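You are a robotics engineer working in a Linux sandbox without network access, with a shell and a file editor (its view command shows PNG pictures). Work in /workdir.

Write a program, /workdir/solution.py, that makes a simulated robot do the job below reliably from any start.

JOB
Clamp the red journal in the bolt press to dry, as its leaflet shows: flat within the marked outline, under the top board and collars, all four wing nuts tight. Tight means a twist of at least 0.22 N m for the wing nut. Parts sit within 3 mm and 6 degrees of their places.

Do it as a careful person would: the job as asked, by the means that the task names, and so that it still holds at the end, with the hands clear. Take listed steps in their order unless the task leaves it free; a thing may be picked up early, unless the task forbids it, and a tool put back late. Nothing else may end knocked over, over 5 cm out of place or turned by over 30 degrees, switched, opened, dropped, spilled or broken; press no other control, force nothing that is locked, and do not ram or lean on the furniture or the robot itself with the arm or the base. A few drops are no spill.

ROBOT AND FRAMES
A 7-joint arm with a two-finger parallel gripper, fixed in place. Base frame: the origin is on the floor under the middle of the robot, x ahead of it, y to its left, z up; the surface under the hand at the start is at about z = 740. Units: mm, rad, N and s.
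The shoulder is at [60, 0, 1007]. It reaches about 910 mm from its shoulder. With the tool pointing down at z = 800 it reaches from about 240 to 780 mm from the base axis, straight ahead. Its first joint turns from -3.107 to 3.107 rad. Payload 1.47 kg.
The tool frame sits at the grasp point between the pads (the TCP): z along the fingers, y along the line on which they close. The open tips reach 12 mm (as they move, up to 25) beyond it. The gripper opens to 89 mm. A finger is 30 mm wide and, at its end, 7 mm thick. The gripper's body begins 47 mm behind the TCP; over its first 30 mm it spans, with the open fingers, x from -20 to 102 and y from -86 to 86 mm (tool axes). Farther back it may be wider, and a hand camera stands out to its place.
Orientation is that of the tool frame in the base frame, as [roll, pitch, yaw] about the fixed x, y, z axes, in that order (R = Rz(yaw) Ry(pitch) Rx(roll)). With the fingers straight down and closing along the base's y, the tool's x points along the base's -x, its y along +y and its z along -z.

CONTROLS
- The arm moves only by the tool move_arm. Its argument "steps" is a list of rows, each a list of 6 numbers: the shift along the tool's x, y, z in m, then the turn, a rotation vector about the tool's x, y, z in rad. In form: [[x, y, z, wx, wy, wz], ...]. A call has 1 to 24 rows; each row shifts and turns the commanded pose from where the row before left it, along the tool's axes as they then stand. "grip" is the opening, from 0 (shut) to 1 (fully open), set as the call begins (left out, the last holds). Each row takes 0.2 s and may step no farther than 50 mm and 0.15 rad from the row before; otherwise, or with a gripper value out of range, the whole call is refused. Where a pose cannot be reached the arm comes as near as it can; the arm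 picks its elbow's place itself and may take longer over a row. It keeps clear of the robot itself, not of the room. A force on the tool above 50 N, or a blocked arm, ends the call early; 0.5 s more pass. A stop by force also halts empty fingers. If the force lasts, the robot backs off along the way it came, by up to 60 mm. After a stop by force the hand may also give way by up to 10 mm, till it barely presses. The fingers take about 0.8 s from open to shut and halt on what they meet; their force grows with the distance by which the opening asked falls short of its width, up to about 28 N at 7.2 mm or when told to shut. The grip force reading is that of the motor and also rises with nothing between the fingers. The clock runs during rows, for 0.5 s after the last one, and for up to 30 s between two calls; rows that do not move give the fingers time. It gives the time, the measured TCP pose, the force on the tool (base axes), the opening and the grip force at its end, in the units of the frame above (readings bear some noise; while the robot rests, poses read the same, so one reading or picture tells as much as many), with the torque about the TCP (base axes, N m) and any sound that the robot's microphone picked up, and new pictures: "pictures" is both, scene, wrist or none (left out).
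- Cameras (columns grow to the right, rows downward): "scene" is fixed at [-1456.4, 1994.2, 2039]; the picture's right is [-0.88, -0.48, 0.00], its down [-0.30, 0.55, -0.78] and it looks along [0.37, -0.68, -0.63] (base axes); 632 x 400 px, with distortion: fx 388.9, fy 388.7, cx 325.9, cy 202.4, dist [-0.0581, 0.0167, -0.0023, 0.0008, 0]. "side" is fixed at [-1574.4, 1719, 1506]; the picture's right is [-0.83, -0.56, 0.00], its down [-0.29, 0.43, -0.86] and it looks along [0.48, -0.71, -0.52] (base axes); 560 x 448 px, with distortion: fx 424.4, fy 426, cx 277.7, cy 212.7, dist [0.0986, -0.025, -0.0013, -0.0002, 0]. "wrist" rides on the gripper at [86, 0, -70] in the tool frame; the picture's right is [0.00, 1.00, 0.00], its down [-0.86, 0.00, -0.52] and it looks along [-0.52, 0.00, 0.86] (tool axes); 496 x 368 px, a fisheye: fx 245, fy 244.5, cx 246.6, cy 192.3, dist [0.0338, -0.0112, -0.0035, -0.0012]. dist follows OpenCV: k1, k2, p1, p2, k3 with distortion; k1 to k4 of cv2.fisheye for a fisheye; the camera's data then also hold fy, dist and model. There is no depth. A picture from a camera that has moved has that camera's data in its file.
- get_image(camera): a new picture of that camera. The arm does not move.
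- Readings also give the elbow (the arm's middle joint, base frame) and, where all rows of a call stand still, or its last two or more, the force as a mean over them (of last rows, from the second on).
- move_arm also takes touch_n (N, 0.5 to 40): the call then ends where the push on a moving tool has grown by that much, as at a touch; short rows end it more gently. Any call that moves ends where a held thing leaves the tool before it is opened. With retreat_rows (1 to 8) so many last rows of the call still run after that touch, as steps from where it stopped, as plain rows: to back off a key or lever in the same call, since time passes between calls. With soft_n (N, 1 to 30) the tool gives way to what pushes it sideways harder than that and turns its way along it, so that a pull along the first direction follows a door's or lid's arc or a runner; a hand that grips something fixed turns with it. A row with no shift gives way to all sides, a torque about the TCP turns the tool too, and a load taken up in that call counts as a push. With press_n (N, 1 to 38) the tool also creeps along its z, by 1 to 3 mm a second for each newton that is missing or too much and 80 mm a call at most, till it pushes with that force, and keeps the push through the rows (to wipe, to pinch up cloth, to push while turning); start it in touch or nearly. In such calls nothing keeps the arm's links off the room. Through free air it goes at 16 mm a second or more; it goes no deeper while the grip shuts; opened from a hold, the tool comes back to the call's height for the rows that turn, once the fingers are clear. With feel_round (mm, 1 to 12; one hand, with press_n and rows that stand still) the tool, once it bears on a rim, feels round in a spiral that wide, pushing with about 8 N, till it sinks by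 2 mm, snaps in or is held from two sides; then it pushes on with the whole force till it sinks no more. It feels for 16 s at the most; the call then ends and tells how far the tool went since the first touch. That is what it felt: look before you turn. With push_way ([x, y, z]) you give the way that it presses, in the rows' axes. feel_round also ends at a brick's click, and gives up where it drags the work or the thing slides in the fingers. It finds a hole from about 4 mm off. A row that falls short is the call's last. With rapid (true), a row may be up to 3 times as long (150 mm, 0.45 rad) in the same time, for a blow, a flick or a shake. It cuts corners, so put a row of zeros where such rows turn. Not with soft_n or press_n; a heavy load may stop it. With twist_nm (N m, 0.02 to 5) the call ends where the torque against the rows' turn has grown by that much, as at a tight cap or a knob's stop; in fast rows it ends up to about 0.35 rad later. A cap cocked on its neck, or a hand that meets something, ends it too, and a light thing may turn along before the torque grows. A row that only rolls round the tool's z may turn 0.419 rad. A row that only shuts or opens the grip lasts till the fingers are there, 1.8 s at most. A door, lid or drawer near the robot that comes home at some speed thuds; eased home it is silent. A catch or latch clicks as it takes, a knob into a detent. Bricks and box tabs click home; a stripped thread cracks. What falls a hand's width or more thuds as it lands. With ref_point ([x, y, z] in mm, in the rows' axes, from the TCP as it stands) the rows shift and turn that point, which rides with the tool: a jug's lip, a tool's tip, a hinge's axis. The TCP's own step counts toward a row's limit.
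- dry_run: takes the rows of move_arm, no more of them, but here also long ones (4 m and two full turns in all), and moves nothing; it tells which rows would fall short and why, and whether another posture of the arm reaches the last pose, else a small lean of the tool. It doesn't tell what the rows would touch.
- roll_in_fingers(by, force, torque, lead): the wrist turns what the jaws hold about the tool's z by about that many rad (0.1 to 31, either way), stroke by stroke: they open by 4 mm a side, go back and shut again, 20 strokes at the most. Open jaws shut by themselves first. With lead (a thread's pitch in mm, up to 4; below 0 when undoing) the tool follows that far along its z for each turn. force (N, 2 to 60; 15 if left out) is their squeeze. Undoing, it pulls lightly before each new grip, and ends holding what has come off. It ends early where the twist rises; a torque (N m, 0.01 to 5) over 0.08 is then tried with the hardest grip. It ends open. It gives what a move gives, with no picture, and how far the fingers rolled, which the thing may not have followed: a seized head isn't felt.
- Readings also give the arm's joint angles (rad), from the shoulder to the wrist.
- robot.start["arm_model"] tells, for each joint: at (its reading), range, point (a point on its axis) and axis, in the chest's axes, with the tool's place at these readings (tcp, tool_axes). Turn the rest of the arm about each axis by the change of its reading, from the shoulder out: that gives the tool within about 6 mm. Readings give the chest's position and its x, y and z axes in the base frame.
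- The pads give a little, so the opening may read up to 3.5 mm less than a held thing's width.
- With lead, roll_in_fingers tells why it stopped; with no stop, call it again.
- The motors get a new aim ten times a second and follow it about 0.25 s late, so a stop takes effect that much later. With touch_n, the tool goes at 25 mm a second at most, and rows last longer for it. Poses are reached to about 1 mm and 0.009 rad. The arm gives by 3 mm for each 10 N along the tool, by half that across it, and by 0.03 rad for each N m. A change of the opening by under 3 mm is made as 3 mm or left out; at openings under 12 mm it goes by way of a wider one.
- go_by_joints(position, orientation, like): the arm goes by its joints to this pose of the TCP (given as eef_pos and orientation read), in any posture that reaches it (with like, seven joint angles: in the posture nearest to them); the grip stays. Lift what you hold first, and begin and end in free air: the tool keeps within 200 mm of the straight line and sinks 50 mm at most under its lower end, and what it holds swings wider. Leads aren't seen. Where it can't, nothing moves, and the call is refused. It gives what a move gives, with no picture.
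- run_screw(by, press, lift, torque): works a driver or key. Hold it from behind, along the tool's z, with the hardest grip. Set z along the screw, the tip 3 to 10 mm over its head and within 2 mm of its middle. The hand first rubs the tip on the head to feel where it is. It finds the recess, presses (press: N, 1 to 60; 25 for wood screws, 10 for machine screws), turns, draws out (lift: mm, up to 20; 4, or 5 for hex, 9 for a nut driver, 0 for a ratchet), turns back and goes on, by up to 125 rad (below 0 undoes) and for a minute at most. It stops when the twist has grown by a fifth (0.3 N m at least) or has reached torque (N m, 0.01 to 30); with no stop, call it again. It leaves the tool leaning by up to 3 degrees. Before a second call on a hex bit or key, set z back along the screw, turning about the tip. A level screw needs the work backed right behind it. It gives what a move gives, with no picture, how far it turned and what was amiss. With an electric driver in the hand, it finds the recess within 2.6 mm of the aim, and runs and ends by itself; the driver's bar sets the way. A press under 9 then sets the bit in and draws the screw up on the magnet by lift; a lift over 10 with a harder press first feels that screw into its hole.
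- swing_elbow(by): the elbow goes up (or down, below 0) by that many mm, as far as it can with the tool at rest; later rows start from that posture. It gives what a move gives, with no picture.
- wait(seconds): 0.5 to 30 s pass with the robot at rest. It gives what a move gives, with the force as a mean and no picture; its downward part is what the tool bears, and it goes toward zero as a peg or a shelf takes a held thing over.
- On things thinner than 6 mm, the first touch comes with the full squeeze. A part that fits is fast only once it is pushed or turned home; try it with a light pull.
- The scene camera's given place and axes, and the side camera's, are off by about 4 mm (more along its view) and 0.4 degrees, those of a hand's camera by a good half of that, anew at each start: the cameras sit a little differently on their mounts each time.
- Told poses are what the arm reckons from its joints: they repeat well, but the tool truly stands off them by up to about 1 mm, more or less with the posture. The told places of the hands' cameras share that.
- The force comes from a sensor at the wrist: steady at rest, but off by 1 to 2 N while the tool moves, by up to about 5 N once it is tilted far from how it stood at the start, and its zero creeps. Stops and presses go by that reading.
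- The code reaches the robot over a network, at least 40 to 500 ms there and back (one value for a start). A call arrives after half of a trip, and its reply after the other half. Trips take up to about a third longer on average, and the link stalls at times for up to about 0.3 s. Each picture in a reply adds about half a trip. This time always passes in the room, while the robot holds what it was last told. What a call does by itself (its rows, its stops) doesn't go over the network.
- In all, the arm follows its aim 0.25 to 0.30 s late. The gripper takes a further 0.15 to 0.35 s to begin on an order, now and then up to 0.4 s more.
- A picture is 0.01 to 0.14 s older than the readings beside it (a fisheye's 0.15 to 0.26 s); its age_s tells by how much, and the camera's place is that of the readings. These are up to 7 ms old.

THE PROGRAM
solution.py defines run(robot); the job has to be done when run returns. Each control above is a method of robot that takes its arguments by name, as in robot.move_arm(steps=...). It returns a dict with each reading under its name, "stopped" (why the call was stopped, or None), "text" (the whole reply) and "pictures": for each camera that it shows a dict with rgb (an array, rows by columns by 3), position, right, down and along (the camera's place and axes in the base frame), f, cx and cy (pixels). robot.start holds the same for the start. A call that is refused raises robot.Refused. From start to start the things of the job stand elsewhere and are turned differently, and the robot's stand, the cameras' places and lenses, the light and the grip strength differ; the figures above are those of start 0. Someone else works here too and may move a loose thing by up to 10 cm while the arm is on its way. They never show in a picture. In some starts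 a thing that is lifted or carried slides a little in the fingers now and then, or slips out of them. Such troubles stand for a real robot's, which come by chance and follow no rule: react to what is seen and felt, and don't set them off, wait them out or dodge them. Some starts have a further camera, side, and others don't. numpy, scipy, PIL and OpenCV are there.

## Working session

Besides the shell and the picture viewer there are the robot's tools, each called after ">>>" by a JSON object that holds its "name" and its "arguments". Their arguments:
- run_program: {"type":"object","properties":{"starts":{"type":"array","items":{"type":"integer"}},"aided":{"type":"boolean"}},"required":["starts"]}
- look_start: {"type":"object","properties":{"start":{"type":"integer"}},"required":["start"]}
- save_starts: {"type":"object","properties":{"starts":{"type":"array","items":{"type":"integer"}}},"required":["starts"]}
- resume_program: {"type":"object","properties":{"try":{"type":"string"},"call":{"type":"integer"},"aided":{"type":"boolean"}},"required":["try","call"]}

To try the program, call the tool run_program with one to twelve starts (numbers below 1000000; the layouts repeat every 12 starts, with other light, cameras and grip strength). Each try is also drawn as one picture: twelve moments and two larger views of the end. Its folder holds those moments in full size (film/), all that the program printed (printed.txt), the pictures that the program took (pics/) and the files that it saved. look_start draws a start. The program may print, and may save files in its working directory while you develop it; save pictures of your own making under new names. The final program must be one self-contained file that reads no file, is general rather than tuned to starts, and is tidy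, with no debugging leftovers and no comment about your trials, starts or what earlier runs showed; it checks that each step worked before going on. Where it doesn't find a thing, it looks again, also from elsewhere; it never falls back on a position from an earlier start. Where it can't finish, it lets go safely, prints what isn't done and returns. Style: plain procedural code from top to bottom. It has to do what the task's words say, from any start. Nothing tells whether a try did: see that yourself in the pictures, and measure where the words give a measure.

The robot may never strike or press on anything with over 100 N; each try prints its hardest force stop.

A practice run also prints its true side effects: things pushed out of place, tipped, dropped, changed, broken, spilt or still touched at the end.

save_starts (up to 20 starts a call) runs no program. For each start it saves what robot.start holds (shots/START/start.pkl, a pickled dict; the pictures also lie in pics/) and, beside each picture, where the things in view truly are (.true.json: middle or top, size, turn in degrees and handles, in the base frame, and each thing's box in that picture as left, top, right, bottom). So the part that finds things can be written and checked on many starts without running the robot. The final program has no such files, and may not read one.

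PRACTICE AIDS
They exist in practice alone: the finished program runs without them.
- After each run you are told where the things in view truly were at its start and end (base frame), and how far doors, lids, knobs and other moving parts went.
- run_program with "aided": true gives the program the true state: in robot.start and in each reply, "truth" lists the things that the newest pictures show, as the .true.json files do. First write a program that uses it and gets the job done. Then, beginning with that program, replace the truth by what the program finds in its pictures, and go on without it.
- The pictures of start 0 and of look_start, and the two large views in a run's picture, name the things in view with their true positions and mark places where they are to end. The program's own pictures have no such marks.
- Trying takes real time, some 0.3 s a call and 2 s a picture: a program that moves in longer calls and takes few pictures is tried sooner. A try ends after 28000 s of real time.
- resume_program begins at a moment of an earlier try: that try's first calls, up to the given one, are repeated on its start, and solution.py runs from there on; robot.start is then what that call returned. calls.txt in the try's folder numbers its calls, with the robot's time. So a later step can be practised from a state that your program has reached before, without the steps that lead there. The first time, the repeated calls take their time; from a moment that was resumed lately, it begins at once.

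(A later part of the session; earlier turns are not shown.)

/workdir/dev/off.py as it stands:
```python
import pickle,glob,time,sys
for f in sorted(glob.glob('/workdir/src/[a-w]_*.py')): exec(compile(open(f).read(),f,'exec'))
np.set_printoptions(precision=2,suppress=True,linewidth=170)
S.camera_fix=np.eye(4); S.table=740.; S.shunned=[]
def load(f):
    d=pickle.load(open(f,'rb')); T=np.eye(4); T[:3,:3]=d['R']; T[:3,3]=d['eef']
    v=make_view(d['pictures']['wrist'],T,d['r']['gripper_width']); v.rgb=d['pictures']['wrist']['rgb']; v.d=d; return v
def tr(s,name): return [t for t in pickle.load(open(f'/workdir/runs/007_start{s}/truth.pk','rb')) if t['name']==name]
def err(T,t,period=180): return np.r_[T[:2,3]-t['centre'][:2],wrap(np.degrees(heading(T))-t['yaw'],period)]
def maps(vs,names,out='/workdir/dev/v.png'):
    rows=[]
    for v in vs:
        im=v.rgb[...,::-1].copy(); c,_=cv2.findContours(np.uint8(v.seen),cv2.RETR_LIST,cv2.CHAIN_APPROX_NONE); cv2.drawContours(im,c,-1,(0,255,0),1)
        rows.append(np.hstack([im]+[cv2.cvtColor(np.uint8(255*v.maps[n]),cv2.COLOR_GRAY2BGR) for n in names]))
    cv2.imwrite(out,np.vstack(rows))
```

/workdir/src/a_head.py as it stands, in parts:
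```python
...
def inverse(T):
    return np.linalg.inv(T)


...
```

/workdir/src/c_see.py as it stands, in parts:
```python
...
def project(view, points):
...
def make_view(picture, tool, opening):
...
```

>>> {"name": "run_program", "arguments": {"starts": [300,301,302,303,304,305,306,307,308,309,310,311]}}

```text
start 300: the program ran to its end; ended at 2031 s after 989 calls; force stops 0; side effects: none; picture: runs/029_start300/film.png
truly, at the start (base frame, mm): bolt press middle [549.0, -85.0, 790.0], turned 12.0 degrees; red journal middle [565.0, 76.0, 801.0], turned 176.0 degrees; top board middle [549.0, -314.0, 762.0], turned -152.0 degrees; black collar middle [380.0, -33.0, 746.0], turned -26.0 degrees; black collar middle [738.0, 62.0, 746.0], turned 89.0 degrees; black collar middle [365.0, 69.0, 746.0], turned 100.0 degrees; black collar middle [767.0, 137.0, 746.0], turned 74.0 degrees; wing nut middle [531.0, 172.0, 748.0], turned -68.0 degrees; wing nut middle [594.0, 180.0, 748.0], turned 38.0 degrees; wing nut middle [700.0, 114.0, 748.0], turned -154.0 degrees; wing nut middle [691.0, 226.0, 748.0], turned -135.0 degrees; book rest middle [565.0, 76.0, 760.0], turned -94.0 degrees; yellow painting t-shirt middle [666.0, 390.0, 775.0], its own corners (two of the hem, then the upper outer ends) [[746.0, 386.0, 742.0], [671.0, 367.0, 741.0], [649.0, 489.0, 741.0], [727.0, 317.0, 743.0]], the middle of its top edge [574.0, 443.0, 742.0], 17% lying open
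truly, at the end (base frame, mm): bolt press middle [549.0, -85.0, 790.0], turned 12.0 degrees; red journal middle [549.0, -86.0, 786.0], turned -168.0 degrees; top board middle [549.0, -84.0, 820.0], turned 11.0 degrees; black collar middle [632.0, -19.0, 820.0], turned -45.0 degrees; black collar middle [651.0, -113.0, 820.0], turned 92.0 degrees; black collar middle [466.0, -150.0, 820.0], turned 38.0 degrees; black collar middle [447.0, -56.0, 820.0], turned 62.0 degrees; wing nut middle [466.0, -151.0, 837.0], turned 56.0 degrees; wing nut middle [650.0, -113.0, 837.0], turned 68.0 degrees; wing nut middle [631.0, -19.0, 837.0], turned -102.0 degrees; wing nut middle [447.0, -57.0, 837.0], turned -112.0 degrees; book rest middle [565.0, 76.0, 760.0], turned -94.0 degrees; press leaflet middle [882.0, -106.0, 873.0], turned -90.0 degrees; brass rule middle [595.0, -530.0, 756.0], turned 0.0 degrees
The journal is clamped and all four wing nuts are tight.

start 301: the program ran to its end; ended at 2958 s after 1518 calls; force stops 0; side effects: none; picture: runs/029_start301/film.png
truly, at the start (base frame, mm): bolt press middle [597.0, -27.0, 790.0], turned -89.0 degrees; red journal middle [620.0, 154.0, 801.0], turned -177.0 degrees; top board middle [526.0, -282.0, 762.0], turned 174.0 degrees; black collar middle [483.0, -92.0, 746.0], turned 126.0 degrees; black collar middle [730.0, -57.0, 746.0], turned 78.0 degrees; wing nut middle [404.0, 156.0, 748.0], turned 140.0 degrees; wing nut middle [382.0, 71.0, 748.0], turned -99.0 degrees; wing nut middle [790.0, 112.0, 748.0], turned 156.0 degrees; wing nut middle [495.0, 79.0, 748.0], turned 95.0 degrees; book rest middle [620.0, 154.0, 760.0], turned -87.0 degrees
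truly, at the end (base frame, mm): bolt press middle [596.0, -27.0, 790.0], turned -89.0 degrees; red journal middle [597.0, -26.0, 786.0], turned 90.0 degrees; top board middle [596.0, -27.0, 820.0], turned -89.0 degrees; black collar middle [643.0, 68.0, 820.0], turned 4.0 degrees; black collar middle [550.0, -121.0, 820.0], turned 68.0 degrees; black collar middle [645.0, -120.0, 820.0], turned -58.0 degrees; black collar middle [548.0, 66.0, 820.0], turned 77.0 degrees; wing nut middle [549.0, -122.0, 837.0], turned -117.0 degrees; wing nut middle [645.0, -121.0, 837.0], turned -114.0 degrees; wing nut middle [643.0, 67.0, 837.0], turned -97.0 degrees; wing nut middle [547.0, 66.0, 837.0], turned -96.0 degrees; book rest middle [619.0, 155.0, 760.0], turned -87.0 degrees; press leaflet middle [931.0, -10.0, 873.0], turned -90.0 degrees
Setback: the fingers didn't close on the collar.
Setback: the nut slipped in the fingers.
Setback: the fingers didn't close on the nut.
Setback: the nut slipped in the fingers.
Setback: the nut isn't where it was.
Setback: the fingers didn't close on the nut.
Setback: the nut isn't where it was.
Setback: the nut isn't where it was.
Setback: the fingers didn't close on the nut.
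The journal is clamped and all four wing nuts are tight.

start 302: the program ran to its end; ended at 2135 s after 1126 calls; force stops 0; side effects: none; picture: runs/029_start302/film.png
truly, at the start (base frame, mm): bolt press middle [531.0, -202.0, 790.0], turned 16.0 degrees; red journal middle [547.0, 2.0, 801.0], turned -177.0 degrees; top board middle [633.0, -430.0, 762.0], turned 170.0 degrees; black collar middle [780.0, -119.0, 746.0], turned -74.0 degrees; black collar middle [723.0, -166.0, 746.0], turned 90.0 degrees; black collar middle [760.0, 34.0, 746.0], turned 161.0 degrees; wing nut middle [354.0, 43.0, 748.0], turned -156.0 degrees; wing nut middle [612.0, 141.0, 751.0], turned 38.0 degrees; wing nut middle [855.0, 63.0, 748.0], turned -2.0 degrees; wing nut middle [671.0, 11.0, 748.0], turned 90.0 degrees; yellow painting t-shirt middle [716.0, 340.0, 775.0], its own corners (two of the hem, then the upper outer ends) [[796.0, 336.0, 742.0], [721.0, 317.0, 741.0], [699.0, 439.0, 741.0], [777.0, 267.0, 743.0]], the middle of its top edge [624.0, 393.0, 742.0], 17% lying open; book rest middle [547.0, 2.0, 760.0], turned -87.0 degrees
truly, at the end (base frame, mm): bolt press middle [530.0, -201.0, 790.0], turned 16.0 degrees; red journal middle [530.0, -202.0, 786.0], turned -164.0 degrees; top board middle [530.0, -202.0, 820.0], turned -164.0 degrees; black collar middle [635.0, -221.0, 820.0], turned 97.0 degrees; black collar middle [427.0, -182.0, 820.0], turned -73.0 degrees; black collar middle [608.0, -130.0, 820.0], turned 72.0 degrees; black collar middle [454.0, -273.0, 820.0], turned 142.0 degrees; wing nut middle [453.0, -273.0, 837.0], turned 43.0 degrees; wing nut middle [634.0, -222.0, 837.0], turned 57.0 degrees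; wing nut middle [427.0, -181.0, 837.0], turned -128.0 degrees; wing nut middle [607.0, -129.0, 837.0], turned -118.0 degrees; book rest middle [547.0, 2.0, 760.0], turned -87.0 degrees; brass rule middle [645.0, -580.0, 756.0], turned 0.0 degrees; letter e type middle [555.0, -630.0, 756.0], turned -86.0 degrees; press leaflet middle [927.0, -194.0, 873.0], turned -88.0 degrees; letter a type middle [623.0, -630.0, 756.0], turned -88.0 degrees
Setback: the collar slipped in the fingers.
Setback: the collar slipped in the fingers.
Setback: the nut slipped in the fingers.
The journal is clamped and all four wing nuts are tight.

start 303: the program ran to its end; ended at 2064 s after 1093 calls; force stops 0; side effects: none; picture: runs/029_start303/film.png
truly, at the start (base frame, mm): bolt press middle [539.0, -161.0, 790.0], turned -173.0 degrees; red journal middle [528.0, 35.0, 801.0], turned 157.0 degrees; top board middle [530.0, -391.0, 762.0], turned -146.0 degrees; black collar middle [363.0, -99.0, 746.0], turned -9.0 degrees; black collar middle [377.0, 17.0, 746.0], turned 144.0 degrees; black collar middle [704.0, -109.0, 746.0], turned -123.0 degrees; wing nut middle [575.0, 168.0, 748.0], turned -113.0 degrees; wing nut middle [731.0, 123.0, 748.0], turned 144.0 degrees; book rest middle [528.0, 35.0, 760.0], turned -113.0 degrees; yellow painting t-shirt middle [666.0, 340.0, 775.0], its own corners (two of the hem, then the upper outer ends) [[746.0, 336.0, 742.0], [671.0, 317.0, 741.0], [649.0, 439.0, 741.0], [727.0, 267.0, 743.0]], the middle of its top edge [574.0, 393.0, 742.0], 17% lying open
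truly, at the end (base frame, mm): bolt press middle [539.0, -161.0, 790.0], turned -173.0 degrees; red journal middle [538.0, -161.0, 786.0], turned -173.0 degrees; top board middle [540.0, -160.0, 820.0], turned 7.0 degrees; black collar middle [452.0, -220.0, 820.0], turned -61.0 degrees; black collar middle [439.0, -126.0, 820.0], turned 116.0 degrees; black collar middle [639.0, -197.0, 820.0], turned -164.0 degrees; black collar middle [627.0, -102.0, 820.0], turned 173.0 degrees; wing nut middle [452.0, -220.0, 837.0], turned 49.0 degrees; wing nut middle [626.0, -102.0, 837.0], turned -112.0 degrees; wing nut middle [638.0, -197.0, 837.0], turned 55.0 degrees; wing nut middle [440.0, -125.0, 837.0], turned -118.0 degrees; book rest middle [528.0, 35.0, 760.0], turned -113.0 degrees; press leaflet middle [863.0, -126.0, 873.0], turned -91.0 degrees; brass rule middle [595.0, -580.0, 756.0], turned 0.0 degrees
Setback: the nut isn't where it was.
Setback: the nut slipped in the fingers.
Setback: the nut slipped in the fingers.
The journal is clamped and all four wing nuts are tight.

start 304: the program ran to its end; ended at 1856 s after 993 calls; force stops 0; side effects: none; picture: runs/029_start304/film.png
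truly, at the start (base frame, mm): bolt press middle [455.0, -123.0, 790.0], turned -177.0 degrees; red journal middle [575.0, 20.0, 801.0], turned 179.0 degrees; top board middle [547.0, -391.0, 762.0], turned -14.0 degrees; black collar middle [370.0, 31.0, 746.0], turned 20.0 degrees; black collar middle [655.0, -76.0, 746.0], turned 101.0 degrees; black collar middle [313.0, 6.0, 746.0], turned -34.0 degrees; black collar middle [424.0, 12.0, 746.0], turned 19.0 degrees; wing nut middle [628.0, -132.0, 748.0], turned 116.0 degrees; wing nut middle [744.0, 148.0, 748.0], turned -100.0 degrees; wing nut middle [476.0, 140.0, 748.0], turned 147.0 degrees; wing nut middle [653.0, -208.0, 748.0], turned -98.0 degrees; book rest middle [575.0, 20.0, 760.0], turned -91.0 degrees; yellow painting t-shirt middle [666.0, 340.0, 775.0], its own corners (two of the hem, then the upper outer ends) [[746.0, 336.0, 742.0], [671.0, 317.0, 741.0], [649.0, 439.0, 741.0], [727.0, 267.0, 743.0]], the middle of its top edge [574.0, 393.0, 742.0], 17% lying open
truly, at the end (base frame, mm): bolt press middle [454.0, -122.0, 790.0], turned -177.0 degrees; red journal middle [455.0, -122.0, 786.0], turned -177.0 degrees; top board middle [455.0, -122.0, 820.0], turned 3.0 degrees; black collar middle [363.0, -175.0, 820.0], turned -74.0 degrees; black collar middle [357.0, -80.0, 820.0], turned 116.0 degrees; black collar middle [551.0, -165.0, 820.0], turned -65.0 degrees; black collar middle [545.0, -70.0, 820.0], turned -12.0 degrees; wing nut middle [546.0, -69.0, 837.0], turned -112.0 degrees; wing nut middle [358.0, -80.0, 837.0], turned -136.0 degrees; wing nut middle [551.0, -165.0, 837.0], turned -121.0 degrees; wing nut middle [363.0, -176.0, 837.0], turned -139.0 degrees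; book rest middle [575.0, 20.0, 760.0], turned -91.0 degrees; press leaflet middle [860.0, -229.0, 873.0], turned -86.0 degrees
The journal is clamped and all four wing nuts are tight.

start 305: the program ran to its end; ended at 2837 s after 1573 calls; force stops 0; side effects: none; picture: runs/029_start305/film.png
truly, at the start (base frame, mm): bolt press middle [554.0, -126.0, 790.0], turned 100.0 degrees; red journal middle [615.0, 55.0, 801.0], turned -180.0 degrees; top board middle [591.0, -388.0, 762.0], turned 13.0 degrees; black collar middle [723.0, -146.0, 746.0], turned -101.0 degrees; black collar middle [408.0, -29.0, 746.0], turned 166.0 degrees; black collar middle [650.0, 146.0, 746.0], turned -58.0 degrees; black collar middle [724.0, 0.0, 746.0], turned -49.0 degrees; wing nut middle [875.0, 129.0, 748.0], turned -2.0 degrees; wing nut middle [603.0, 129.0, 748.0], turned -78.0 degrees; wing nut middle [515.0, 153.0, 748.0], turned -52.0 degrees; wing nut middle [714.0, 202.0, 748.0], turned 25.0 degrees; book rest middle [615.0, 55.0, 760.0], turned -90.0 degrees
truly, at the end (base frame, mm): bolt press middle [553.0, -126.0, 790.0], turned 100.0 degrees; red journal middle [553.0, -126.0, 786.0], turned 100.0 degrees; top board middle [554.0, -126.0, 820.0], turned 100.0 degrees; black collar middle [617.0, -210.0, 820.0], turned -88.0 degrees; black collar middle [489.0, -42.0, 820.0], turned 95.0 degrees; black collar middle [584.0, -26.0, 820.0], turned -51.0 degrees; black collar middle [522.0, -227.0, 820.0], turned -42.0 degrees; wing nut middle [522.0, -227.0, 839.0], turned 64.0 degrees; wing nut middle [616.0, -210.0, 840.0], turned 69.0 degrees; wing nut middle [489.0, -42.0, 840.0], turned 84.0 degrees; wing nut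 middle [726.0, 290.0, 748.0], turned -2.0 degrees; book rest middle [615.0, 55.0, 760.0], turned -90.0 degrees; press leaflet middle [891.0, -141.0, 873.0], turned -81.0 degrees
truly, parts that move: brown mailer right front ear turns from 90 (shut) to 0 (open) degrees: -0 at the start, -0 to -0 on the way, -0 at the end
Setback: the nut slipped in the fingers.
Setback: the nut slipped in the fingers.
Setback: the nut isn't where it was.
Setback: the nut slipped in the fingers.
Setback: no nut is to be seen.
Setback: no nut is to be seen.
Setback: no nut is to be seen.
Setback: no nut is to be seen.
Setback: no nut is to be seen.
Setback: no nut is to be seen.
Setback: no nut is to be seen.
Setback: no nut is to be seen.
Setback: no nut is to be seen.
Setback: no nut is to be seen.
Setback: no nut is to be seen.
Setback: no nut is to be seen.
Setback: no nut is to be seen.
Setback: no nut is to be seen.
Setback: no nut is to be seen.
Setback: no nut is to be seen.
Setback: no nut is to be seen.
Setback: no nut is to be seen.
Setback: no nut is to be seen.
Setback: no nut is to be seen.
Setback: no nut is to be seen.
Not done: putting on all wing nuts; tightening the wing nuts.

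start 306: the program ran to its end; ended at 2047 s after 984 calls; force stops 0; side effects: none; picture: runs/029_start306/film.png
truly, at the start (base frame, mm): bolt press middle [571.0, 29.0, 790.0], turned -92.0 degrees; red journal middle [574.0, 226.0, 801.0], turned 144.0 degrees; top board middle [498.0, -222.0, 762.0], turned -21.0 degrees; black collar middle [362.0, 27.0, 746.0], turned 135.0 degrees; black collar middle [841.0, 348.0, 746.0], turned -126.0 degrees; black collar middle [683.0, 243.0, 746.0], turned 37.0 degrees; wing nut middle [729.0, 94.0, 748.0], turned -148.0 degrees; wing nut middle [399.0, 231.0, 748.0], turned 75.0 degrees; wing nut middle [736.0, -105.0, 748.0], turned -22.0 degrees; letter e type middle [505.0, -430.0, 756.0], turned -86.0 degrees; brass rule middle [595.0, -380.0, 756.0], turned 0.0 degrees; letter a type middle [573.0, -430.0, 756.0], turned -88.0 degrees; letter y type middle [505.0, -484.0, 756.0], turned -90.0 degrees; letter g type middle [573.0, -484.0, 756.0], turned -95.0 degrees; letter d type middle [505.0, -538.0, 756.0], turned -90.0 degrees; type tray middle [610.0, -460.0, 746.0], turned -90.0 degrees
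truly, at the end (base frame, mm): bolt press middle [571.0, 29.0, 790.0], turned -92.0 degrees; red journal middle [570.0, 29.0, 786.0], turned 88.0 degrees; top board middle [572.0, 29.0, 820.0], turned 88.0 degrees; black collar middle [616.0, -66.0, 820.0], turned 122.0 degrees; black collar middle [519.0, -64.0, 820.0], turned -100.0 degrees; black collar middle [622.0, 121.0, 820.0], turned 54.0 degrees; black collar middle [526.0, 125.0, 820.0], turned 9.0 degrees; wing nut middle [520.0, -64.0, 837.0], turned -109.0 degrees; wing nut middle [526.0, 124.0, 837.0], turned 92.0 degrees; wing nut middle [622.0, 121.0, 837.0], turned -89.0 degrees; wing nut middle [616.0, -67.0, 837.0], turned -109.0 degrees; book rest middle [574.0, 226.0, 760.0], turned -126.0 degrees; press leaflet middle [879.0, 62.0, 873.0], turned -90.0 degrees
The journal is clamped and all four wing nuts are tight.

start 307: the program ran to its end; ended at 1926 s after 1070 calls; force stops 0; side effects: none; picture: runs/029_start307/film.png
truly, at the start (base frame, mm): bolt press middle [623.0, -171.0, 790.0], turned -161.0 degrees; red journal middle [566.0, 2.0, 801.0], turned -175.0 degrees; top board middle [500.0, -410.0, 762.0], turned 36.0 degrees; black collar middle [480.0, 164.0, 746.0], turned -60.0 degrees; black collar middle [764.0, 164.0, 746.0], turned -104.0 degrees; black collar middle [363.0, -103.0, 746.0], turned 27.0 degrees; wing nut middle [549.0, 94.0, 748.0], turned 35.0 degrees; wing nut middle [831.0, 91.0, 748.0], turned -12.0 degrees; wing nut middle [306.0, 71.0, 748.0], turned -12.0 degrees; wing nut middle [651.0, 129.0, 748.0], turned 171.0 degrees; book rest middle [566.0, 2.0, 760.0], turned -85.0 degrees
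truly, at the end (base frame, mm): bolt press middle [621.0, -170.0, 790.0], turned -161.0 degrees; red journal middle [622.0, -168.0, 786.0], turned -161.0 degrees; top board middle [622.0, -169.0, 820.0], turned -161.0 degrees; black collar middle [695.0, -93.0, 820.0], turned -128.0 degrees; black collar middle [726.0, -183.0, 820.0], turned -76.0 degrees; black collar middle [517.0, -155.0, 820.0], turned -135.0 degrees; black collar middle [548.0, -245.0, 820.0], turned 17.0 degrees; wing nut middle [694.0, -93.0, 837.0], turned 52.0 degrees; wing nut middle [517.0, -155.0, 837.0], turned 62.0 degrees; wing nut middle [726.0, -184.0, 837.0], turned -118.0 degrees; wing nut middle [548.0, -246.0, 837.0], turned 53.0 degrees; book rest middle [566.0, 2.0, 760.0], turned -85.0 degrees; press leaflet middle [876.0, -177.0, 873.0], turned -90.0 degrees
Setback: the nut slipped in the fingers.
Setback: the nut slipped in the fingers.
The journal is clamped and all four wing nuts are tight.

start 308: the program ran to its end; ended at 1874 s after 1073 calls; force stops 0; side effects: none; picture: runs/029_start308/film.png
truly, at the start (base frame, mm): bolt press middle [464.0, 5.0, 790.0], turned 56.0 degrees; red journal middle [602.0, 208.0, 801.0], turned 155.0 degrees; top board middle [459.0, -228.0, 762.0], turned -170.0 degrees; black collar middle [581.0, 322.0, 746.0], turned 46.0 degrees; black collar middle [715.0, 321.0, 746.0], turned 37.0 degrees; black collar middle [666.0, 327.0, 746.0], turned -82.0 degrees; black collar middle [675.0, 16.0, 746.0], turned 26.0 degrees; wing nut middle [335.0, 282.0, 748.0], turned -55.0 degrees; wing nut middle [710.0, 65.0, 748.0], turned -164.0 degrees; wing nut middle [410.0, 270.0, 748.0], turned 40.0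 degrees; wing nut middle [423.0, 200.0, 748.0], turned 68.0 degrees; book rest middle [602.0, 208.0, 760.0], turned -115.0 degrees
truly, at the end (base frame, mm): bolt press middle [463.0, 6.0, 790.0], turned 55.0 degrees; red journal middle [464.0, 7.0, 786.0], turned 55.0 degrees; top board middle [464.0, 7.0, 820.0], turned -125.0 degrees; black collar middle [450.0, -99.0, 820.0], turned 25.0 degrees; black collar middle [371.0, -44.0, 820.0], turned 47.0 degrees; black collar middle [556.0, 56.0, 820.0], turned -84.0 degrees; black collar middle [478.0, 111.0, 820.0], turned 59.0 degrees; wing nut middle [370.0, -44.0, 837.0], turned -111.0 degrees; wing nut middle [449.0, -99.0, 837.0], turned -119.0 degrees; wing nut middle [556.0, 56.0, 837.0], turned -102.0 degrees; wing nut middle [477.0, 110.0, 837.0], turned -92.0 degrees; book rest middle [602.0, 208.0, 760.0], turned -115.0 degrees; press leaflet middle [848.0, 28.0, 873.0], turned -91.0 degrees; brass rule middle [595.0, -380.0, 756.0], turned 0.0 degrees; letter e type middle [505.0, -430.0, 756.0], turned -86.0 degrees; letter a type middle [573.0, -430.0, 756.0], turned -88.0 degrees
The journal is clamped and all four wing nuts are tight.

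start 309: the program ran to its end; ended at 2058 s after 1121 calls; force stops 0; side effects: none; picture: runs/029_start309/film.png
truly, at the start (base frame, mm): bolt press middle [545.0, -87.0, 790.0], turned 11.0 degrees; red journal middle [568.0, 66.0, 801.0], turned -177.0 degrees; top board middle [508.0, -309.0, 762.0], turned -155.0 degrees; black collar middle [664.0, 179.0, 746.0], turned 18.0 degrees; black collar middle [749.0, 76.0, 746.0], turned 164.0 degrees; black collar middle [668.0, 116.0, 746.0], turned -5.0 degrees; wing nut middle [495.0, 156.0, 748.0], turned -114.0 degrees; wing nut middle [431.0, 79.0, 748.0], turned -138.0 degrees; wing nut middle [516.0, 233.0, 748.0], turned -32.0 degrees; wing nut middle [806.0, 131.0, 748.0], turned 88.0 degrees; book rest middle [568.0, 66.0, 760.0], turned -87.0 degrees; yellow painting t-shirt middle [666.0, 390.0, 775.0], its own corners (two of the hem, then the upper outer ends) [[747.0, 385.0, 742.0], [671.0, 367.0, 741.0], [650.0, 488.0, 741.0], [727.0, 317.0, 743.0]], the middle of its top edge [574.0, 443.0, 742.0], 17% lying open
truly, at the end (base frame, mm): bolt press middle [544.0, -87.0, 790.0], turned 11.0 degrees; red journal middle [544.0, -87.0, 786.0], turned -170.0 degrees; top board middle [545.0, -87.0, 820.0], turned 11.0 degrees; black collar middle [443.0, -57.0, 820.0], turned 13.0 degrees; black collar middle [646.0, -116.0, 820.0], turned -171.0 degrees; black collar middle [628.0, -22.0, 820.0], turned -140.0 degrees; black collar middle [461.0, -151.0, 820.0], turned -23.0 degrees; wing nut middle [443.0, -57.0, 837.0], turned 70.0 degrees; wing nut middle [628.0, -22.0, 837.0], turned 79.0 degrees; wing nut middle [460.0, -151.0, 837.0], turned 59.0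 degrees; wing nut middle [645.0, -117.0, 837.0], turned 68.0 degrees; book rest middle [568.0, 66.0, 760.0], turned -87.0 degrees; press leaflet middle [882.0, -120.0, 873.0], turned -90.0 degrees; brass rule middle [595.0, -530.0, 756.0], turned 0.0 degrees
Setback: the collar didn't go over its bolt.
Setback: the nut slipped in the fingers.
Setback: the nut slipped in the fingers.
The journal is clamped and all four wing nuts are tight.

start 310: the program ran to its end; ended at 2754 s after 1527 calls; force stops 0; side effects: none; picture: runs/029_start310/film.png
truly, at the start (base frame, mm): bolt press middle [609.0, -184.0, 790.0], turned -126.0 degrees; red journal middle [590.0, 15.0, 801.0], turned -176.0 degrees; top board middle [676.0, -425.0, 762.0], turned -166.0 degrees; black collar middle [407.0, -49.0, 746.0], turned 125.0 degrees; black collar middle [600.0, 119.0, 746.0], turned 25.0 degrees; black collar middle [773.0, -79.0, 746.0], turned 167.0 degrees; black collar middle [536.0, 95.0, 746.0], turned -129.0 degrees; wing nut middle [461.0, 177.0, 748.0], turned -62.0 degrees; wing nut middle [667.0, 115.0, 748.0], turned -69.0 degrees; wing nut middle [706.0, -7.0, 748.0], turned 169.0 degrees; wing nut middle [757.0, 70.0, 748.0], turned 85.0 degrees; book rest middle [590.0, 15.0, 760.0], turned -86.0 degrees
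truly, at the end (base frame, mm): bolt press middle [609.0, -184.0, 790.0], turned -127.0 degrees; red journal middle [610.0, -183.0, 786.0], turned 54.0 degrees; top board middle [608.0, -184.0, 820.0], turned -126.0 degrees; black collar middle [592.0, -288.0, 820.0], turned 125.0 degrees; black collar middle [515.0, -231.0, 820.0], turned 16.0 degrees; black collar middle [626.0, -80.0, 820.0], turned 150.0 degrees; black collar middle [703.0, -136.0, 820.0], turned -132.0 degrees; wing nut middle [514.0, -231.0, 837.0], turned 50.0 degrees; wing nut middle [592.0, -288.0, 837.0], turned 50.0 degrees; wing nut middle [626.0, -79.0, 837.0], turned 69.0 degrees; wing nut middle [703.0, -137.0, 837.0], turned 67.0 degrees; book rest middle [590.0, 15.0, 760.0], turned -86.0 degrees; press leaflet middle [932.0, -170.0, 873.0], turned -90.0 degrees
Setback: the nut slipped in the fingers.
Setback: the fingers didn't close on the nut.
Setback: the fingers didn't close on the nut.
Setback: the nut slipped in the fingers.
Setback: the nut isn't where it was.
Setback: the nut isn't where it was.
Setback: the nut isn't where it was.
Setback: the nut isn't where it was.
Setback: the nut isn't where it was.
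Setback: the nut isn't where it was.
Setback: the fingers didn't come down by the nut.
Setback: no clear way to reach it.
The journal is clamped and all four wing nuts are tight.

start 311: the program ran to its end; ended at 1852 s after 946 calls; force stops 0; side effects: none; picture: runs/029_start311/film.png
truly, at the start (base frame, mm): bolt press middle [540.0, -170.0, 790.0], turned -90.0 degrees; red journal middle [550.0, 7.0, 801.0], turned -179.0 degrees; top board middle [616.0, -395.0, 762.0], turned -163.0 degrees; black collar middle [399.0, -163.0, 746.0], turned -82.0 degrees; black collar middle [442.0, 33.0, 746.0], turned -44.0 degrees; black collar middle [375.0, 5.0, 746.0], turned 67.0 degrees; black collar middle [657.0, -79.0, 746.0], turned 42.0 degrees; wing nut middle [721.0, -16.0, 748.0], turned -119.0 degrees; letter e type middle [505.0, -630.0, 756.0], turned -86.0 degrees; brass rule middle [595.0, -580.0, 756.0], turned 0.0 degrees; letter y type middle [505.0, -684.0, 756.0], turned -90.0 degrees; letter g type middle [573.0, -684.0, 756.0], turned -95.0 degrees; letter d type middle [505.0, -738.0, 756.0], turned -90.0 degrees
truly, at the end (base frame, mm): bolt press middle [538.0, -169.0, 790.0], turned -90.0 degrees; red journal middle [538.0, -168.0, 786.0], turned 90.0 degrees; top board middle [539.0, -168.0, 820.0], turned -90.0 degrees; black collar middle [585.0, -263.0, 820.0], turned -74.0 degrees; black collar middle [490.0, -263.0, 820.0], turned -54.0 degrees; black collar middle [587.0, -75.0, 820.0], turned 55.0 degrees; black collar middle [491.0, -75.0, 820.0], turned 62.0 degrees; wing nut middle [586.0, -75.0, 837.0], turned -108.0 degrees; wing nut middle [490.0, -75.0, 837.0], turned -112.0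 degrees; wing nut middle [490.0, -263.0, 837.0], turned -138.0 degrees; wing nut middle [586.0, -263.0, 837.0], turned 31.0 degrees; book rest middle [550.0, 7.0, 760.0], turned -89.0 degrees; press leaflet middle [882.0, -170.0, 873.0], turned -90.0 degrees
The journal is clamped and all four wing nuts are tight.
```

```bash
cd /workdir && cmp solution.py dev/final_v1.py && ls runs/029_start305 && ls runs/029_start305/pics | wc -l && ls runs/029_start305/pics | tail -4 && head -c 1500 runs/029_start305/calls.txt
```

```text
calls.txt
film
film.png
pics
printed.txt
solution.py
692
996_wrist.json
996_wrist.png
998_wrist.json
998_wrist.png
1 1.9 s move_arm
2 5.8 s go_by_joints
3 6.8 s move_arm
4 9.8 s go_by_joints
5 11.7 s move_arm
6 14.5 s go_by_joints
7 16.4 s move_arm
8 18.2 s go_by_joints
9 19.2 s move_arm
10 20.2 s move_arm
11 22.1 s go_by_joints
12 23.1 s move_arm
13 25.1 s go_by_joints
14 26.1 s move_arm
15 39.8 s go_by_joints
16 40.9 s move_arm
17 41.9 s move_arm
18 43.3 s move_arm
19 46.0 s go_by_joints
20 47.1 s move_arm
21 48.2 s move_arm
22 49.5 s move_arm
23 52.3 s go_by_joints
24 53.3 s move_arm
25 54.3 s move_arm
26 55.7 s move_arm
27 58.5 s go_by_joints
28 59.5 s move_arm
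29 60.6 s move_arm
30 62.0 s move_arm
31 65.7 s go_by_joints
32 67.1 s move_arm
33 68.4 s move_arm
34 71.5 s move_arm
35 72.9 s move_arm
36 74.1 s move_arm
37 76.4 s move_arm
38 79.2 s move_arm
39 81.1 s move_arm
40 82.7 s move_arm
41 84.0 s move_arm
42 86.4 s move_arm
43 87.7 s move_arm
44 89.3 s move_arm
45 91.0 s move_arm
46 92.9 s move_arm
47 95.6 s go_by_joints
48 97.0 s move_arm
49 98.0 s move_arm
50 101.7 s move_arm
51 105.9 s move_arm
52 107.2 s move_arm
53 108.9 s move_arm
54 112.6 s move_arm
55 115.7 s move_arm
56 116.9 s move_arm
57 118.7 s move_arm
58 120.1 s move_arm
59 122.7 s go_by_joints
60 123.7 s move_arm
61 124.8 s move_arm
62 126.2 s move_arm
63 128.1 s go_by_joints
64 129.3 s move_arm
65 130.6 s move_arm
66 132.8 s move_arm
67 134.7 s move_arm
68 135.8 s move_arm
69 137.2 s move_arm
70 138.5 s move_arm
71 140.6 s go_by_joints
72 141.6 s move_arm
73 142.7 s move_arm
74 144.1 s move_arm
75 145.9 s go_by_joint
```

View /workdir/runs/029_start305/film.png

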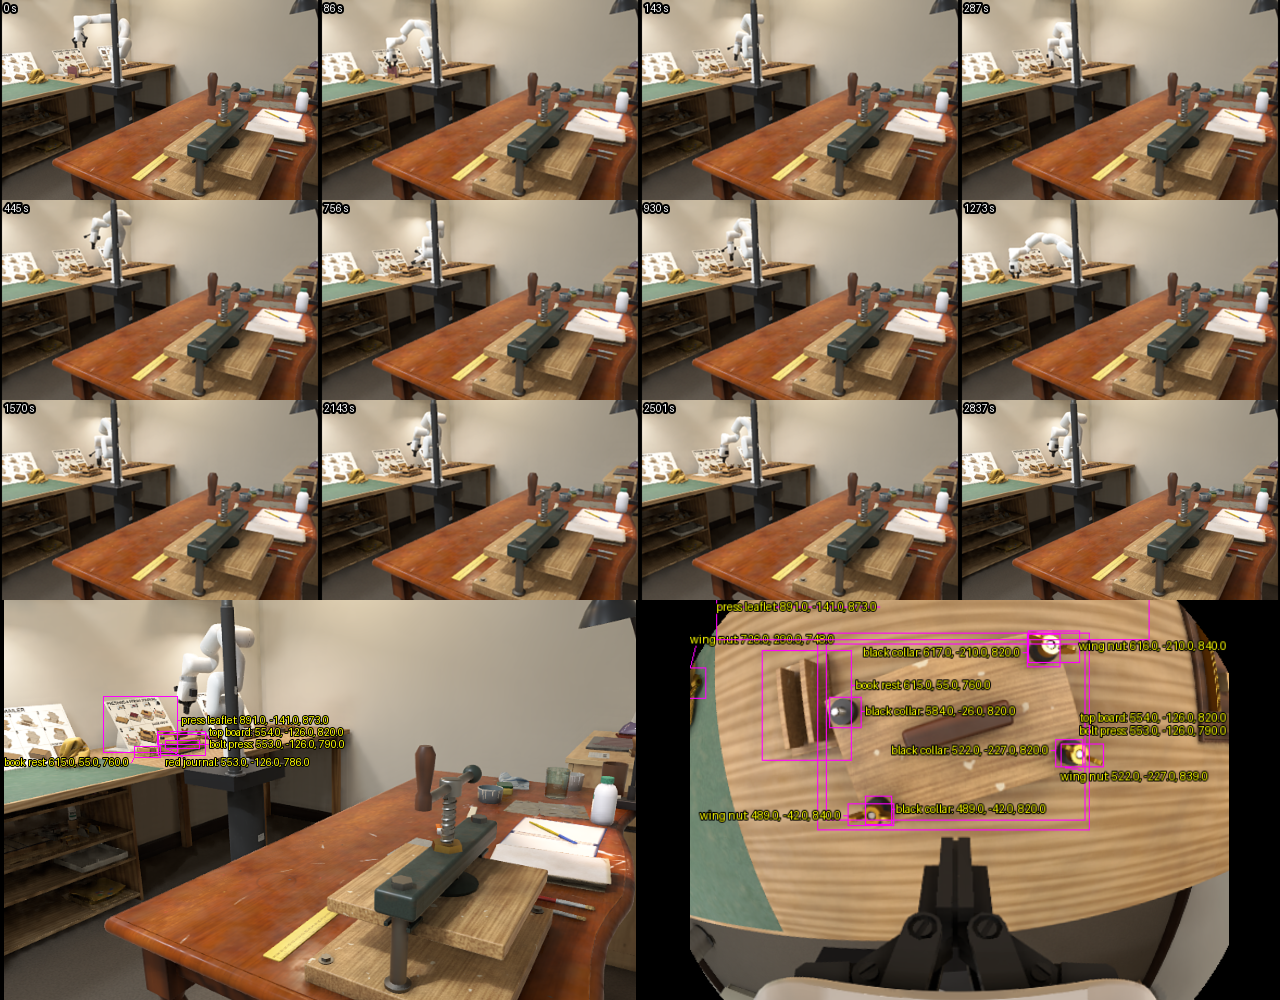

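```bash
cd /workdir && cat runs/029_start305/pics/998_wrist.json | head -c 900; echo; cat > dev/rj.py <<'E'
exec(open('/workdir/dev/off.py').read())
import json,os
def loadj(f,opening=0):
    j=json.load(open(f)); j['rgb']=cv2.imread(f[:-5]+'.png')[...,::-1].copy()
    cam=np.eye(4); cam[:3]=np.transpose([j[k] for k in ('right','down','along','position')])
    M=np.eye(4); M[:3]=np.transpose([[0,1,0],[-0.857,0,-0.515],[-0.515,0,0.857],[86,0,-70]])
    T=cam@inverse(M); v=make_view(j,T,opening); v.rgb=j['rgb']; v.tool=T; return v
def pics(run): return sorted(glob.glob(f'/workdir/runs/{run}/pics/*_wrist.json'),key=lambda f:int(os.path.basename(f).split('_')[0]))
E
cat > /tmp/t.py <<'E'
exec(open('/workdir/dev/rj.py').read())
fs=pics('029_start305'); ims=[]
for f in fs[-36:]:
    v=loadj(f); p=project(v,(726,290,748)); 
    if 40<p[0]<456 and 40<p[1]<328 and np.linalg.norm(v.camera[:3,3]-(726,290,748))<520:
        x,y=np.int32(p); sl=np.s_[y-40:y+40,x-40:x+40]
        r=[v.rgb[sl][...,::-1]]+[cv2.cvtColor(np.uint8(255*v.maps[n][sl]),8) for n in ('gold','brass','bench')]
        ims.append(cv2.resize(np.vstack(r),None,fx=2,fy=2,interpolation=cv2.INTER_CUBIC)); print(os.path.basename(f),v.camera[:3,3])
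cv2.imwrite('/workdir/dev/v.png',np.hstack(ims[:8]))
E
python3 /tmp/t.py
```

```text
{"position": [671.9, -103.0, 993.4], "right": [-0.1655, -0.9863, -0.0031], "down": [-0.9442, 0.1575, 0.2894], "along": [-0.2849, 0.0508, -0.9572], "f": 245.0, "cx": 246.6, "cy": 192.3, "fy": 244.5, "dist": [0.0338, -0.0112, -0.0035, -0.0012], "model": "fisheye", "age_s": 0.232}
1542_wrist.json [ 667.3  170.8 1129.4]
1580_wrist.json [ 658.1  280.6 1129. ]
1583_wrist.json [ 658.2   -2.1 1128.1]
1620_wrist.json [ 677.9  389.9 1129.3]
1623_wrist.json [ 678.2  111.9 1128. ]
```

View /workdir/dev/v.png

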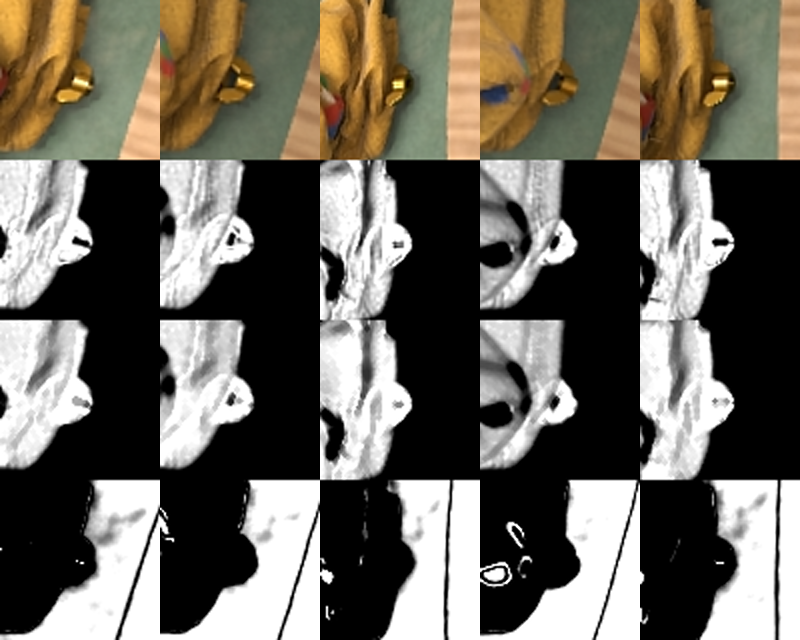

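```bash
cd /workdir && cat > dev/sl2.py <<'E'
import glob,re,collections
tot=collections.Counter(); sl=collections.Counter(); ns=collections.Counter(); rows=[]
for d in sorted(glob.glob('/workdir/runs/02[4-8]_start*')):
    L=open(d+'/log.txt').read().split('\n'); ev=[]; plan=None
    for l in L:
        if l.startswith('plan_') and 'None' not in l:
            m=re.search(r'o(\d+) (mount|stand up|fetch)?',l); w=re.search(r' w(\d+)',l)
            plan=l.split()[0][5:] if not l.startswith('plan_part') else f"{m[2]} o{'22' if m[1]=='22' else '4x/5x' if int(m[1])>=49 else '3x/40'}"
        if ' shut<pick_up' in l and 'grip=' in l: ev.append([plan,False,re.search(r'w([\d.]+)/',l)[1]])
        if 'SETBACK' in l and 'slipped' in l and ev: ev[-1][1]=True
    slip=any(e[1] for e in ev)
    for p,s,w in ev:
        if slip: tot[p]+=1; sl[p]+=s
        else: ns[p]+=1
    if slip: print(d[-12:],' '.join((p[0] if p[0]!='m' else 'n' if '22' in p else 'c').upper() if s else (p[0] if p[0]!='m' else 'n' if '22' in p else 'c') for p,s,w in ev))
for p in tot: print(p,sl[p],'of',tot[p],'| in starts without a slip',ns[p])
E
python3 dev/sl2.py
```

```text
Traceback (most recent call last):
  File "/workdir/dev/sl2.py", line 8, in <module>
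    plan=l.split()[0][5:] if not l.startswith('plan_part') else f"{m[2]} o{'22' if m[1]=='22' else '4x/5x' if int(m[1])>=49 else '3x/40'}"
                                                                   ~^^^
TypeError: 'NoneType' object is not subscriptable
```

```bash
cd /workdir && sed -i "s/if l.startswith('plan_') and 'None' not in l:/if l.startswith('plan_') and 'None' not in l and 'SETBACK' not in l:/" dev/sl2.py && python3 dev/sl2.py
```

```text
024_start132 j b c c c c c S S s n f S f s n n s f n N s n f s n
024_start133 j b c C c F c c f s c s n f n s N s n n s N n n s n f s n
024_start138 j b c c c f c f c f s n n s N s n s n f f s n s n n
024_start141 j b c c C c s c
025_start148 j b c c c c s n f S s n s n s n
025_start151 j b C c c c c s n s n f s n f F s n
025_start154 j b c c c c s n s n f s n f S f s n
025_start155 J j b c c c c S f s n s n s n S s
026_start160 j b c c c c c s f n f s F f s n s f n n s n f s n S n n
026_start167 j b c c c c c S s n n s n f s S s n s n f s n S f s s s f S f f f f S s S s s n f s s f n
027_start168 j b c c c c c s f s n s n N n s n n f S s n n
027_start170 j b b c f f c c c c s n s F s f n n n n f s n N N s n
028_start181 j b c c c f C c f s n s n f s N s n F S s F f f S s n
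028_start190 j b c c C c c c s n s n f s n S f S F f S s n f s s n S f s n f s n
journal 1 of 15 | in starts without a slip 24
board 0 of 15 | in starts without a slip 25
mount o3x/40 5 of 69 | in starts without a slip 116
stand up o4x/5x 21 of 98 | in starts without a slip 122
mount o22 8 of 85 | in starts without a slip 151
fetch o4x/5x 3 of 30 | in starts without a slip 61
fetch o3x/40 4 of 28 | in starts without a slip 54
stand up o3x/40 0 of 2 | in starts without a slip 6
```

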